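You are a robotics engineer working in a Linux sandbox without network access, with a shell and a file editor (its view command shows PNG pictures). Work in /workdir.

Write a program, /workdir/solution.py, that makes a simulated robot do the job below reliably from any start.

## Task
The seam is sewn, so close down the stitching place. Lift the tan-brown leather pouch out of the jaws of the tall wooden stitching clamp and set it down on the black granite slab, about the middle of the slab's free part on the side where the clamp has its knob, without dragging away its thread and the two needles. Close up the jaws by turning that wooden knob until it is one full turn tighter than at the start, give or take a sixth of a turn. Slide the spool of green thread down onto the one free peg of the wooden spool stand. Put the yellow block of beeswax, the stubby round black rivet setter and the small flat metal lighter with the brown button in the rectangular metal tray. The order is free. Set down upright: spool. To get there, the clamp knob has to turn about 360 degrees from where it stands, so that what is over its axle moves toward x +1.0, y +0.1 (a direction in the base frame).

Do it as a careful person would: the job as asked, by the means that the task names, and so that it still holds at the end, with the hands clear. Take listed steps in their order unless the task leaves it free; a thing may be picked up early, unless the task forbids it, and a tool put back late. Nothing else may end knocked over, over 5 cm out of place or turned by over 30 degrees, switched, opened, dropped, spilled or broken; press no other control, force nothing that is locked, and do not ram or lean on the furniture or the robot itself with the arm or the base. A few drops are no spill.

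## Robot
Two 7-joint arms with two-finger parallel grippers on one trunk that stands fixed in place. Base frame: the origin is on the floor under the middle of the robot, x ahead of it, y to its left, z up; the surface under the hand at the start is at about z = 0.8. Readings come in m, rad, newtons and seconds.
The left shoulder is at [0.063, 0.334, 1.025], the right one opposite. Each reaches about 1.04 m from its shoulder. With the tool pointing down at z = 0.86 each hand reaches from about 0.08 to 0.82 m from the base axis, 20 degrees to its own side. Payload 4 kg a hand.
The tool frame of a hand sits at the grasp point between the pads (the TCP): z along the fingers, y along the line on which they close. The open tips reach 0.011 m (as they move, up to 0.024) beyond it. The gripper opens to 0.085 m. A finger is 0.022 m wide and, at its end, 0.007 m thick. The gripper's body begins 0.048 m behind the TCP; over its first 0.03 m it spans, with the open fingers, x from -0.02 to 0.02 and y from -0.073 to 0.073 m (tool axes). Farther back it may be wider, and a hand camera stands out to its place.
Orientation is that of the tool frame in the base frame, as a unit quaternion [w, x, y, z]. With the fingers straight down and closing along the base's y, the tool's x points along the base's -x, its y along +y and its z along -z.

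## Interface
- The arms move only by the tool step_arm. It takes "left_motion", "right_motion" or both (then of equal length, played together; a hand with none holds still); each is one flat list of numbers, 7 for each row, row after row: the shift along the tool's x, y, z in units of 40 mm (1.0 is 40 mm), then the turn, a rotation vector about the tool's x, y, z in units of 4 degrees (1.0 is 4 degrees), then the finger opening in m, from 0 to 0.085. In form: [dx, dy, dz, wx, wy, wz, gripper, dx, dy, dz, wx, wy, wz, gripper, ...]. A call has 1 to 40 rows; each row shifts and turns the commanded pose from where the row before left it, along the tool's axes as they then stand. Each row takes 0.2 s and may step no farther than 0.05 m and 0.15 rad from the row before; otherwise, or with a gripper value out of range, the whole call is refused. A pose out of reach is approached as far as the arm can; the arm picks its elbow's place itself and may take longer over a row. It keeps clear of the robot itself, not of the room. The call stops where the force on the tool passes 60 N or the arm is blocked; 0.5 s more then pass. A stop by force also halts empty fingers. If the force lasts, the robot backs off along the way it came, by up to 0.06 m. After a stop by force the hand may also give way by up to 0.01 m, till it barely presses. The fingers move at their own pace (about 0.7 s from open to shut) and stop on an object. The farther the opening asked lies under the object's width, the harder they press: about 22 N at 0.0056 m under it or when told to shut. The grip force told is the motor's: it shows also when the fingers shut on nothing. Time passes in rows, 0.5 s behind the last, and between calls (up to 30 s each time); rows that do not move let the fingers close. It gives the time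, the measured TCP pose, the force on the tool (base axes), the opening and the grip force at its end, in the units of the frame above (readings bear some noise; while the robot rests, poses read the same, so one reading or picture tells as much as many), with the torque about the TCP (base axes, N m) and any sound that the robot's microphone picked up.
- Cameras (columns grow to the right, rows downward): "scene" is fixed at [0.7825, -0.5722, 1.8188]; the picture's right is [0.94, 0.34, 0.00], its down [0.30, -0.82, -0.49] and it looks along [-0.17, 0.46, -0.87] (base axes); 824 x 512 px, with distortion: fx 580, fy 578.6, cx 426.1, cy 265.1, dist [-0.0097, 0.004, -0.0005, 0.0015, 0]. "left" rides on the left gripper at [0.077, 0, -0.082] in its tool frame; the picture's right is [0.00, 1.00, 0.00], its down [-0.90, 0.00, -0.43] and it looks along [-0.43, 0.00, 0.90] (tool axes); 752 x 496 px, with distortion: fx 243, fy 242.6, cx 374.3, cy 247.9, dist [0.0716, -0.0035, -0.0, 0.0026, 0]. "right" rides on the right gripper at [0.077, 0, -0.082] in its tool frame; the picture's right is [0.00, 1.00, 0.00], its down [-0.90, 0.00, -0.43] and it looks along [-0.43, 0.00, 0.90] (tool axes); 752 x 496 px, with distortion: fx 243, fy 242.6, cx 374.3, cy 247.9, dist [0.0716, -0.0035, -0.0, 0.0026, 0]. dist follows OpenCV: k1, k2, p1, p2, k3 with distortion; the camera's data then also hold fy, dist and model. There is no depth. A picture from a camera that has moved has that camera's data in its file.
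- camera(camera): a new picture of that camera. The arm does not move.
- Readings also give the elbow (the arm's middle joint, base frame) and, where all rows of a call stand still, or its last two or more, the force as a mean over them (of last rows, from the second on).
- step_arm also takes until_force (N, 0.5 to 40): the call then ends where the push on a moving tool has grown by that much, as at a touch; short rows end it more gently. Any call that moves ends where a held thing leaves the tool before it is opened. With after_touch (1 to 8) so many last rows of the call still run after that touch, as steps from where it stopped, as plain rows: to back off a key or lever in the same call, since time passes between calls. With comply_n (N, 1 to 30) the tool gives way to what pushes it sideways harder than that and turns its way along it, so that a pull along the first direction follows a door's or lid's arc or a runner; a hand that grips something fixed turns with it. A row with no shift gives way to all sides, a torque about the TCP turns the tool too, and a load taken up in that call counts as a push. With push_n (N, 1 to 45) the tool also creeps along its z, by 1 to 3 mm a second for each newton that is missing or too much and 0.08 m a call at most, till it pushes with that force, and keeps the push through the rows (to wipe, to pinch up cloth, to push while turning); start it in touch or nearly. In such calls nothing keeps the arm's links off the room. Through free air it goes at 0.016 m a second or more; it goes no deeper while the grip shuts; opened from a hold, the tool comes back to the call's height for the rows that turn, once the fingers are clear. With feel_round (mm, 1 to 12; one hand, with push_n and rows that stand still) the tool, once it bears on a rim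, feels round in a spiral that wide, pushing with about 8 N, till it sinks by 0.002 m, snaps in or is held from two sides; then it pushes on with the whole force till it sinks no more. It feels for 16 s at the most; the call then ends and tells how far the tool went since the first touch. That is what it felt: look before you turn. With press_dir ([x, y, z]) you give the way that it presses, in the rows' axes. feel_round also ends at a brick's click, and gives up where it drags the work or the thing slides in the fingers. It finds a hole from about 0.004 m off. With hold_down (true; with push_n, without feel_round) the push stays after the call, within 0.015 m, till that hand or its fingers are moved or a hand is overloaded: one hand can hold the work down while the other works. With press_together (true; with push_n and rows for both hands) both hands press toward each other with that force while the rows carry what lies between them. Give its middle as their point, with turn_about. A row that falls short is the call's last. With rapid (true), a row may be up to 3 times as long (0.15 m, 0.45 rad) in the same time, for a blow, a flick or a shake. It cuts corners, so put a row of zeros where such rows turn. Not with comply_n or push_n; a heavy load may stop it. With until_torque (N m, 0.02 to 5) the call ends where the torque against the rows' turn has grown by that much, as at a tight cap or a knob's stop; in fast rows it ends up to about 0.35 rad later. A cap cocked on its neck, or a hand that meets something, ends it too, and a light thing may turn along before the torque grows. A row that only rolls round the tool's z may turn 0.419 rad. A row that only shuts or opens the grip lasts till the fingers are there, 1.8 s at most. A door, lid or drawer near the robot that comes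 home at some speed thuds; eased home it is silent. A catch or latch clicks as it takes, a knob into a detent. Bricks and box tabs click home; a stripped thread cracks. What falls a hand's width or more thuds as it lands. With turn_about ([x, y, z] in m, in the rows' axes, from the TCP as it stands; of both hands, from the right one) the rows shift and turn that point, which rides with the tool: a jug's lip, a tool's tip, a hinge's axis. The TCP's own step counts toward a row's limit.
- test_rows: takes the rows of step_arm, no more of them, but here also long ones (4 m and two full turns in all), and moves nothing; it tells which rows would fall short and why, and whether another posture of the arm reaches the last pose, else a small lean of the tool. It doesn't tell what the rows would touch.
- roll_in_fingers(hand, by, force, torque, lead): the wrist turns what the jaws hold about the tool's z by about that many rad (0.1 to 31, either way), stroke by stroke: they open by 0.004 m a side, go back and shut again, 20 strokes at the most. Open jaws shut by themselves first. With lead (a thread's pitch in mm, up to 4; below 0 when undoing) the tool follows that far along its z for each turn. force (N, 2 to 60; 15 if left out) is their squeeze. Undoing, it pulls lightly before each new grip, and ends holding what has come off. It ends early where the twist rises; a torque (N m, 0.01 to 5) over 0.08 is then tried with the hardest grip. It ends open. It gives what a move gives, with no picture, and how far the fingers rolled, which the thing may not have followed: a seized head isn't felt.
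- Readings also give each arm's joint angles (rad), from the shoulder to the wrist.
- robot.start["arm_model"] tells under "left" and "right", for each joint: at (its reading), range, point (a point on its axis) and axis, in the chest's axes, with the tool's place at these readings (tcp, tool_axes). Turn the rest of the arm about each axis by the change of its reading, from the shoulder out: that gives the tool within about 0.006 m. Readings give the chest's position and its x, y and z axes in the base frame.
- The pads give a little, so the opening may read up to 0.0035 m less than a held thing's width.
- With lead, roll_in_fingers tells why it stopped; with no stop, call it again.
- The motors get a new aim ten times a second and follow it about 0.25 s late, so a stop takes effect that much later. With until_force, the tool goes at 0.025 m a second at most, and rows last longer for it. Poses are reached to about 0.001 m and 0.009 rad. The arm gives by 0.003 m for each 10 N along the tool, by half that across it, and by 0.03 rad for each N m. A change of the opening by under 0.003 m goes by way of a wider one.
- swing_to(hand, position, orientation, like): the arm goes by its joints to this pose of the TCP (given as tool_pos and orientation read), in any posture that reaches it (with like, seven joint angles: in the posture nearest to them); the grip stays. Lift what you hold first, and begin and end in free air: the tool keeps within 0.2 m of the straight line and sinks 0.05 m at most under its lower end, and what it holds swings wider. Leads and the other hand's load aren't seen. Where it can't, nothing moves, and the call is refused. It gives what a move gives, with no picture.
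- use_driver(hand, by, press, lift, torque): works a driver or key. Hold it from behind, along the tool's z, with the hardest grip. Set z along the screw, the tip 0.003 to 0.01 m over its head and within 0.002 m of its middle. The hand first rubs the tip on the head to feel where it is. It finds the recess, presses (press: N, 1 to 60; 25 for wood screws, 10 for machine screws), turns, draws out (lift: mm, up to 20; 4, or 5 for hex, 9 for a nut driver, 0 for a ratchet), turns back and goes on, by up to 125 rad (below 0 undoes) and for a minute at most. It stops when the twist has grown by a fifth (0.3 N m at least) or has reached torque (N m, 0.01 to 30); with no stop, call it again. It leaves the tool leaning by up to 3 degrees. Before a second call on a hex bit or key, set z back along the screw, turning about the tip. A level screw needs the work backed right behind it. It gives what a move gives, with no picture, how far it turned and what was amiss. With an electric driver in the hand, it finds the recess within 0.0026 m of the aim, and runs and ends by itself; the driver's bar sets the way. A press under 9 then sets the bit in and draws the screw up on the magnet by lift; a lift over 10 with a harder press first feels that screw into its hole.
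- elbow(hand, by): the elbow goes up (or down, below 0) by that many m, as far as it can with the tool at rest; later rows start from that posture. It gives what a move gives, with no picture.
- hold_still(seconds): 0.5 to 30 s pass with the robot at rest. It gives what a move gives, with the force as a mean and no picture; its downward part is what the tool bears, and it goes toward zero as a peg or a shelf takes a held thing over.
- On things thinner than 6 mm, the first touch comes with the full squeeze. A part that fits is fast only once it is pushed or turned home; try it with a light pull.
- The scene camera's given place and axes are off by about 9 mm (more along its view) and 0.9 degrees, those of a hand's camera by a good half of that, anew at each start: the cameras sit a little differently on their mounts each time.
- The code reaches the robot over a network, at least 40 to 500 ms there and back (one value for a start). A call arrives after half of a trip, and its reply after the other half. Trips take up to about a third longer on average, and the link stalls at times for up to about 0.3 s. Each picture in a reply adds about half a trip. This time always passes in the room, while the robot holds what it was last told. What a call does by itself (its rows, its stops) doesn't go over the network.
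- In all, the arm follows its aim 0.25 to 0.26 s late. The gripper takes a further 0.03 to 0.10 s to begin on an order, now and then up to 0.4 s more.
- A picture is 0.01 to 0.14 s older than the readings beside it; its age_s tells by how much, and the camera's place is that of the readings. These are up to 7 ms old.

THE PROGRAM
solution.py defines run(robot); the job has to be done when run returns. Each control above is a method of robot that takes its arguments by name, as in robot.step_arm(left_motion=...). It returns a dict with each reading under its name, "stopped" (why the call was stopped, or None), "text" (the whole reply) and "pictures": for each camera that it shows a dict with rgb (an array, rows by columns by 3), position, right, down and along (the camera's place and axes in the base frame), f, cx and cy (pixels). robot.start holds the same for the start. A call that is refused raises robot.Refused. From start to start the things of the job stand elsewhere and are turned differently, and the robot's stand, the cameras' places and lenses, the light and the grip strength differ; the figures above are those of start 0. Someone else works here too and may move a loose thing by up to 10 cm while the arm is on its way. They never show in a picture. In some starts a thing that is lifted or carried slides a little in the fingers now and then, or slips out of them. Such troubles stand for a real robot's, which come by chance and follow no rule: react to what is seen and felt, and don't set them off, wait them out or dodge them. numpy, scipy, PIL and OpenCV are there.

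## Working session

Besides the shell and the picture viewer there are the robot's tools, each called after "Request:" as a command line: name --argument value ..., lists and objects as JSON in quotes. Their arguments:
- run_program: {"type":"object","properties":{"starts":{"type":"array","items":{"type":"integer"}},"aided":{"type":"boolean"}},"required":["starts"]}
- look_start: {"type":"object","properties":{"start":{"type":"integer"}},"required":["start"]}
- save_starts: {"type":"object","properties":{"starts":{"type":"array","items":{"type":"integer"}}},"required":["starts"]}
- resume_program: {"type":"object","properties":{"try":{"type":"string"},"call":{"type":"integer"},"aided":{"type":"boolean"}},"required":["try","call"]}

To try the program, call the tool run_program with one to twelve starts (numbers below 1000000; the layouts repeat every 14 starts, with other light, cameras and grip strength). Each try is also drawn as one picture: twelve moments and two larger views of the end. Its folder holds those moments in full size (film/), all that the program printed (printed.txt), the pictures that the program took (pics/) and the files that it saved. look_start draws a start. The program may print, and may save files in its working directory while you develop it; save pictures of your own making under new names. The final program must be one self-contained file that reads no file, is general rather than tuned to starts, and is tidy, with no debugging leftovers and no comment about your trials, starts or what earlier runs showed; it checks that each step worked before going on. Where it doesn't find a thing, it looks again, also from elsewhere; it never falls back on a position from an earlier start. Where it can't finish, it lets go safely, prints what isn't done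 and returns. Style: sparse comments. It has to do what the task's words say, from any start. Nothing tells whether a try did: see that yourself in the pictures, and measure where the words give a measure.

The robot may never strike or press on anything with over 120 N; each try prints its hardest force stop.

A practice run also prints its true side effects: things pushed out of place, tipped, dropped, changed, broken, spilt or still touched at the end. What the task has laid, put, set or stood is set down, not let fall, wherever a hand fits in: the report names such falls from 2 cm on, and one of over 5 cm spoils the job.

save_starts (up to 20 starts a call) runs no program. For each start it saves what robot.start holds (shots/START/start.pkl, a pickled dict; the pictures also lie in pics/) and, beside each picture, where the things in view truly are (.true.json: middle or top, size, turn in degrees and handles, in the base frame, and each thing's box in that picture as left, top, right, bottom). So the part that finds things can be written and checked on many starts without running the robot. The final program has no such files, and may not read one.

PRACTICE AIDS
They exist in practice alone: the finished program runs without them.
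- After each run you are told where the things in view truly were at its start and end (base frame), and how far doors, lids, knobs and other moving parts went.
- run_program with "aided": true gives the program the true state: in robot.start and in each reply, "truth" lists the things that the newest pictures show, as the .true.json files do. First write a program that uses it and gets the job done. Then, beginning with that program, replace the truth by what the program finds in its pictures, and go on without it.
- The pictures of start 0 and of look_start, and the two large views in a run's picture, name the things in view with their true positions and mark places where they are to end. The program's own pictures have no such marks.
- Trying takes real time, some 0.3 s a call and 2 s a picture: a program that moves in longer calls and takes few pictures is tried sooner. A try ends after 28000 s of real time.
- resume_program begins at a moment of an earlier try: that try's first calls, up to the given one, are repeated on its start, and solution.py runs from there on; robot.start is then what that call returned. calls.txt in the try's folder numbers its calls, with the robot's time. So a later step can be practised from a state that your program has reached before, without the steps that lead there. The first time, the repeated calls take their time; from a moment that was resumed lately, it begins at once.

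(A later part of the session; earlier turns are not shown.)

View /workdir/tmp/a.png

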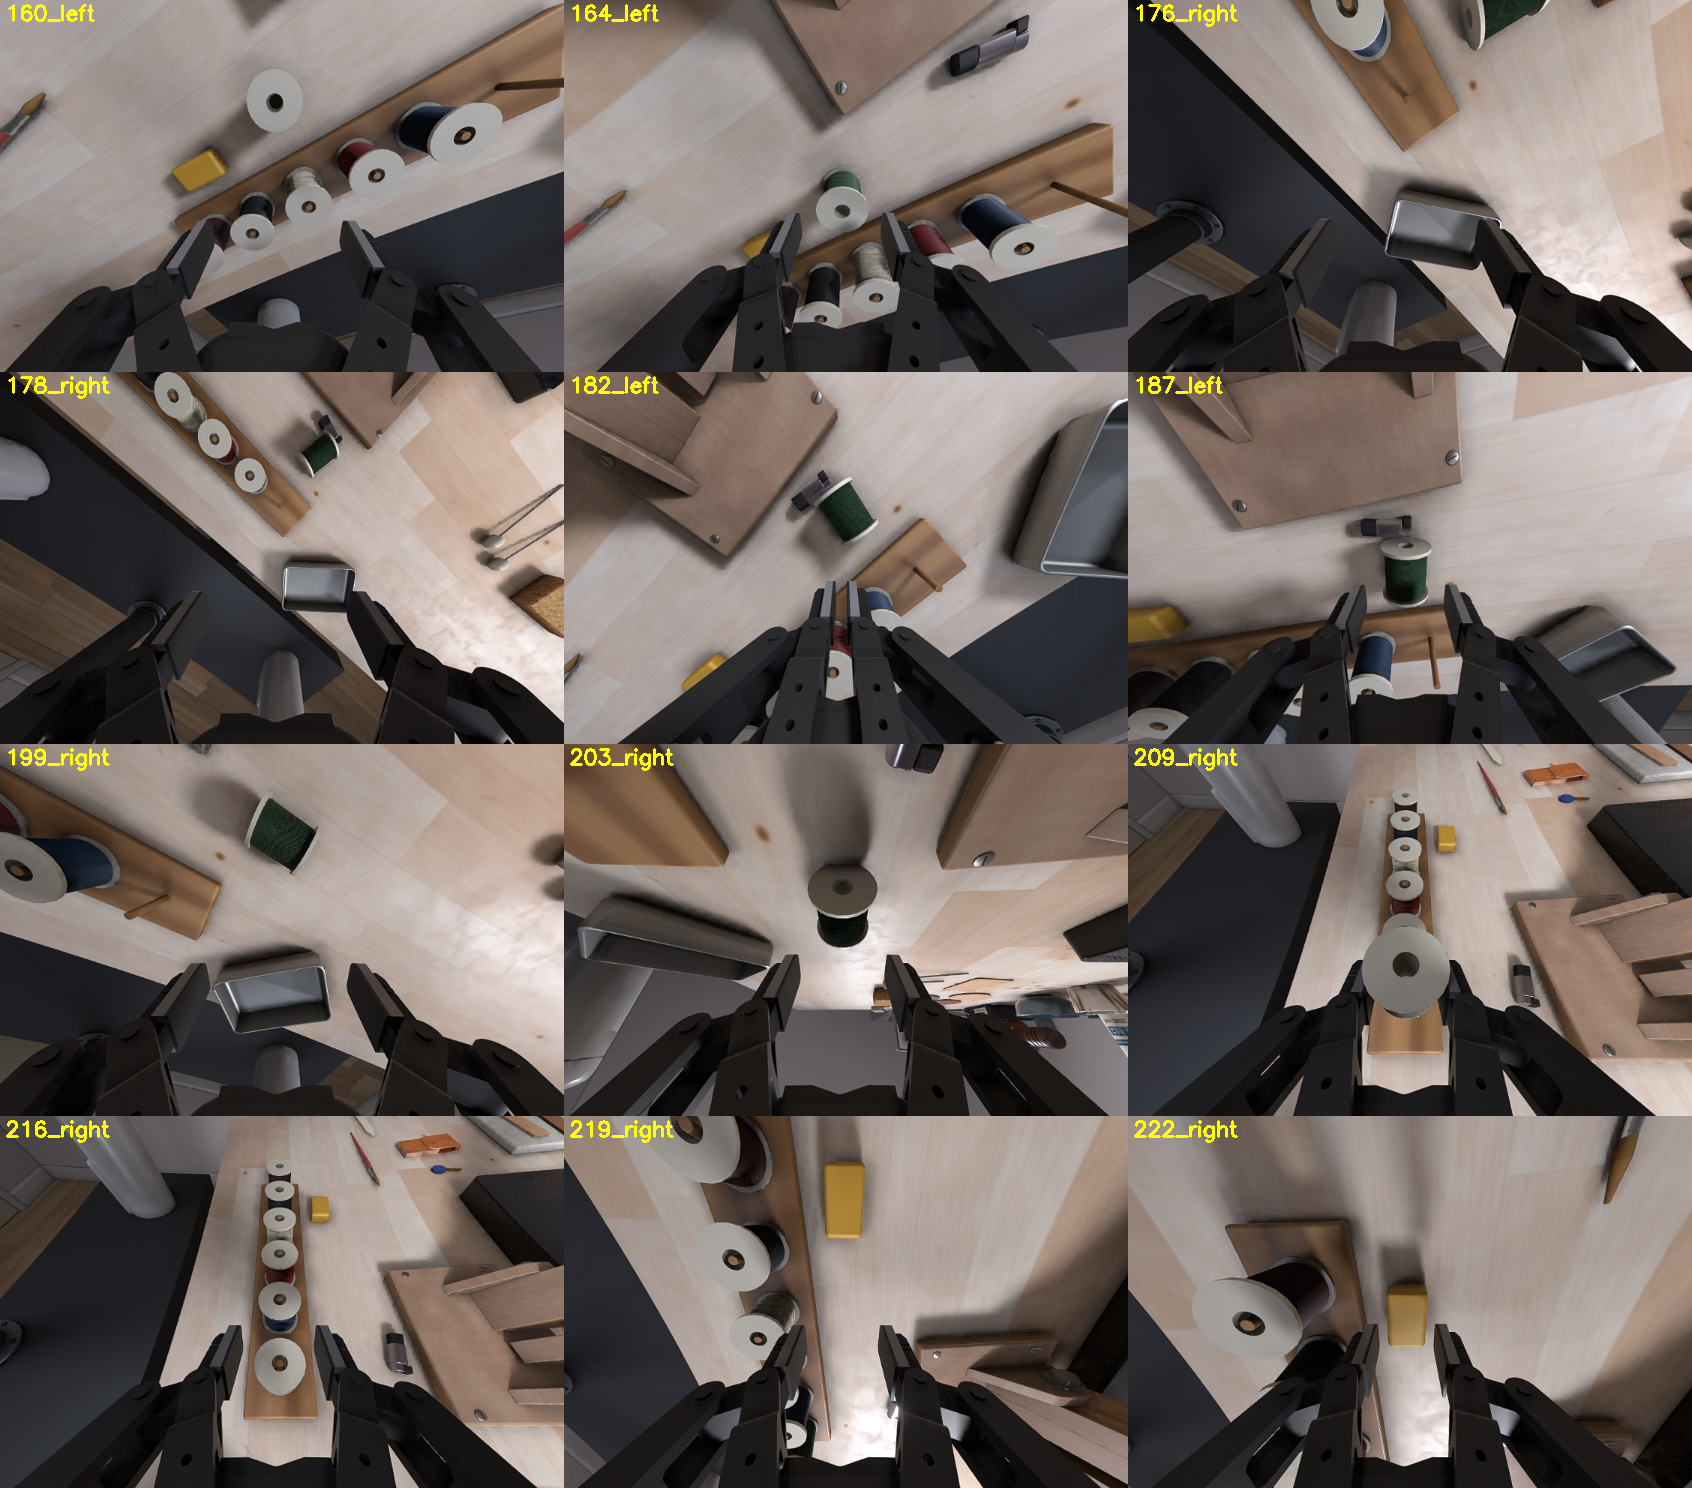

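```bash
cd /workdir && python - <<'E'
import cv2,glob,numpy as np
r='runs/030_start980003/pics/'
items=[('160_left',366,133),('164_left',370,265),('182_left',378,183),('187_left',370,265),('199_right',374,120),('203_right',371,215),('209_right',370,300),('216_right',372,330)]
ims=[]
for f,x,y in items:
    im=cv2.imread(r+f+'.png')[y-68:y+68,x-68:x+68]
    im=cv2.resize(im,None,fx=3.4,fy=3.4,interpolation=cv2.INTER_CUBIC)
    im=(255*(im/255)**0.8).astype(np.uint8)
    cv2.putText(im,f,(5,20),0,0.7,(0,255,255),2); ims.append(im)
cv2.imwrite('tmp/a.png',np.vstack([np.hstack(ims[i:i+4]) for i in range(0,8,4)]))
E
```

```text
(no output)
```

View /workdir/tmp/a.png

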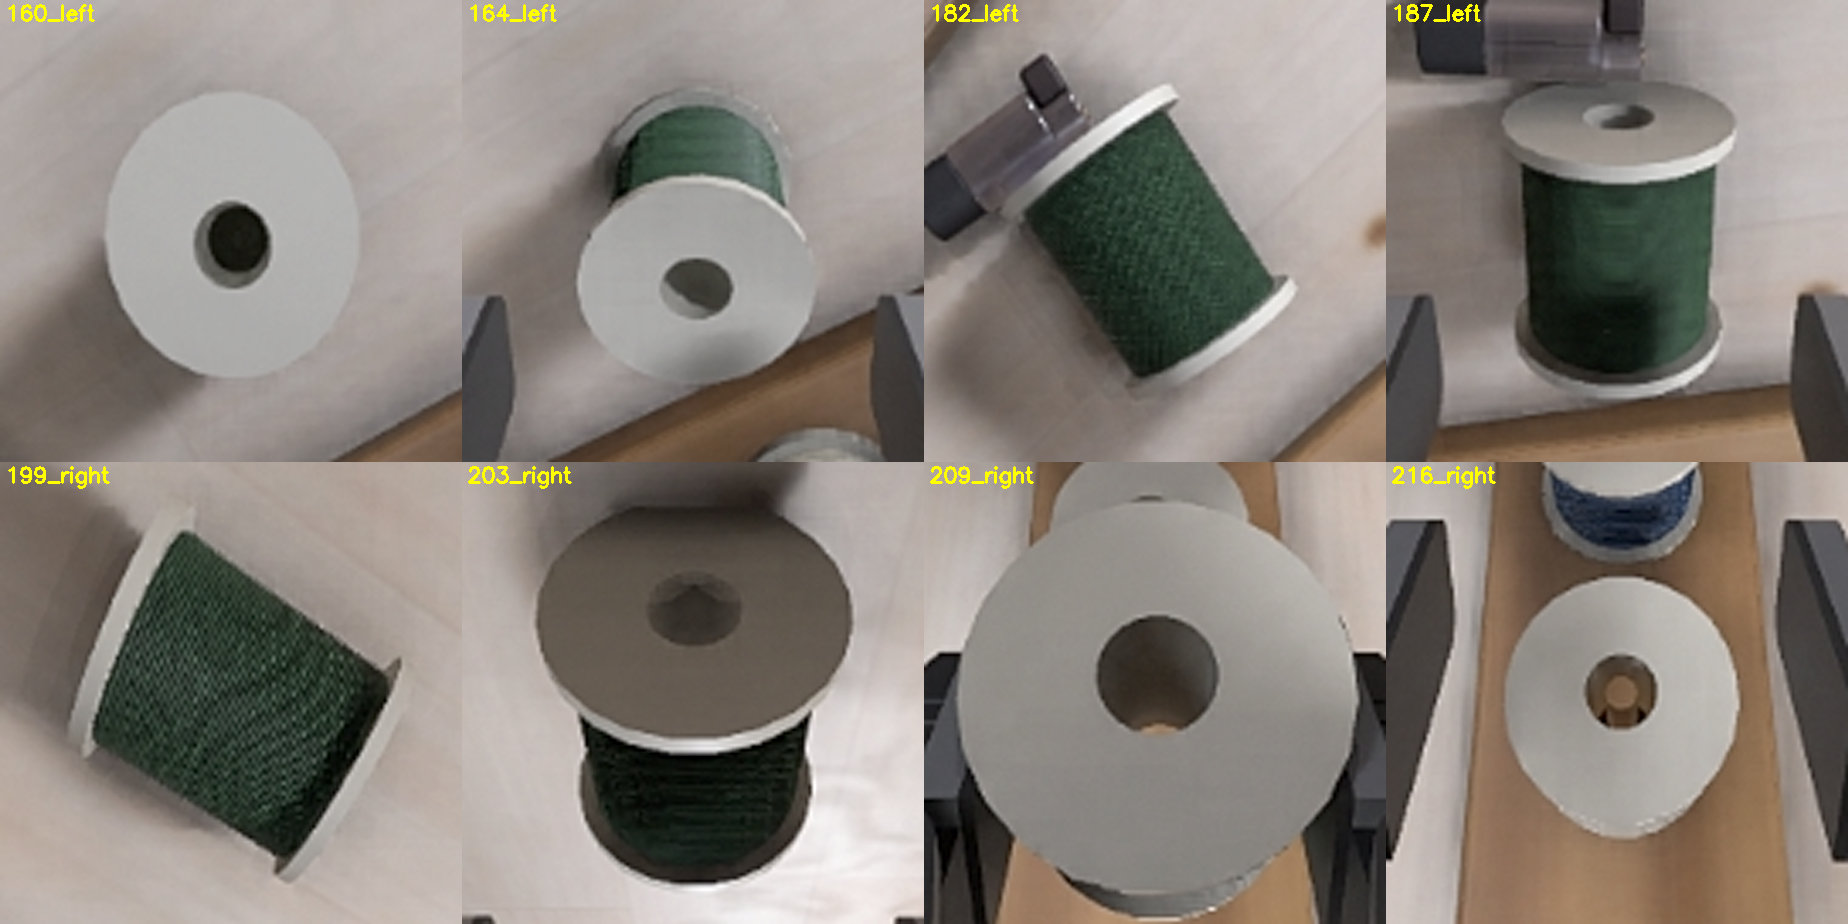

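```bash
cd /workdir && for d in runs/029_* runs/030_*; do n=$(grep -c . $d/printed.txt); [ $n -gt 0 ] && echo "$d: $(cut -c1-150 $d/printed.txt | tr '\n' '|')"; done; echo ---; grep -l -i "spool.*\(left the tool\|slipped\)" runs/*/printed.txt runs/*/dbg.txt 2>/dev/null | xargs -n1 dirname | sort -u; echo; ls runs | wc -l; for d in runs/029_* runs/030_*; do cmp -s $d/solution.py solution.py || echo "differs $d"; done; grep -n "#" solution.py
```

```text
runs/029_start840009: While trying to put the lighter in the tray: the left arm stopped: stopped in row 4 (left hand): the held thing left the tool; the commanded pose is n|
runs/030_start980003: While trying to put the spool on its peg: the left arm stopped: stopped in row 18 (left hand): the held thing left the tool; the commanded pose is now|
---
runs/013_start1
runs/013_start12
runs/013_start45
runs/013_start5
runs/013_start6
runs/013_start9
runs/014_start0
runs/014_start11
runs/014_start2
runs/014_start6
runs/015_start140009
runs/016_start0
runs/016_start1
runs/016_start11
runs/016_start13
runs/016_start2
runs/016_start6
runs/016_start8
runs/016_start9
runs/017_start0
runs/017_start1
runs/017_start11
runs/017_start13
runs/017_start2
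runs/017_start6
runs/019_start280004
runs/019_start280012
runs/025_start1037
runs/027_start420009
runs/030_start980003

146
202:            way += way[-1:] if n else []  # a pause, so that the corner is not cut
280:# Lightness, redness and yellowness, measured against the bench.
604:# One way for a loose thing to lie: its pattern and that pattern's height, the score that counts as found, its size,
605:# its grips and how far above its base the finger tips stay.
611:# The first is the usual way; the others are looked for only after a fall.
820:# Ahead of the shoulder, outward of it, height, yaw outward and tilt.
827:# What a hand holds: its name, its box in the tool frame, its width and a pose in which to put it down safely.
1401:                continue  # the opening fingers would wedge between the long walls
1483:        for _ in range(2):  # a step that fails may work once the other things are out of the way
```

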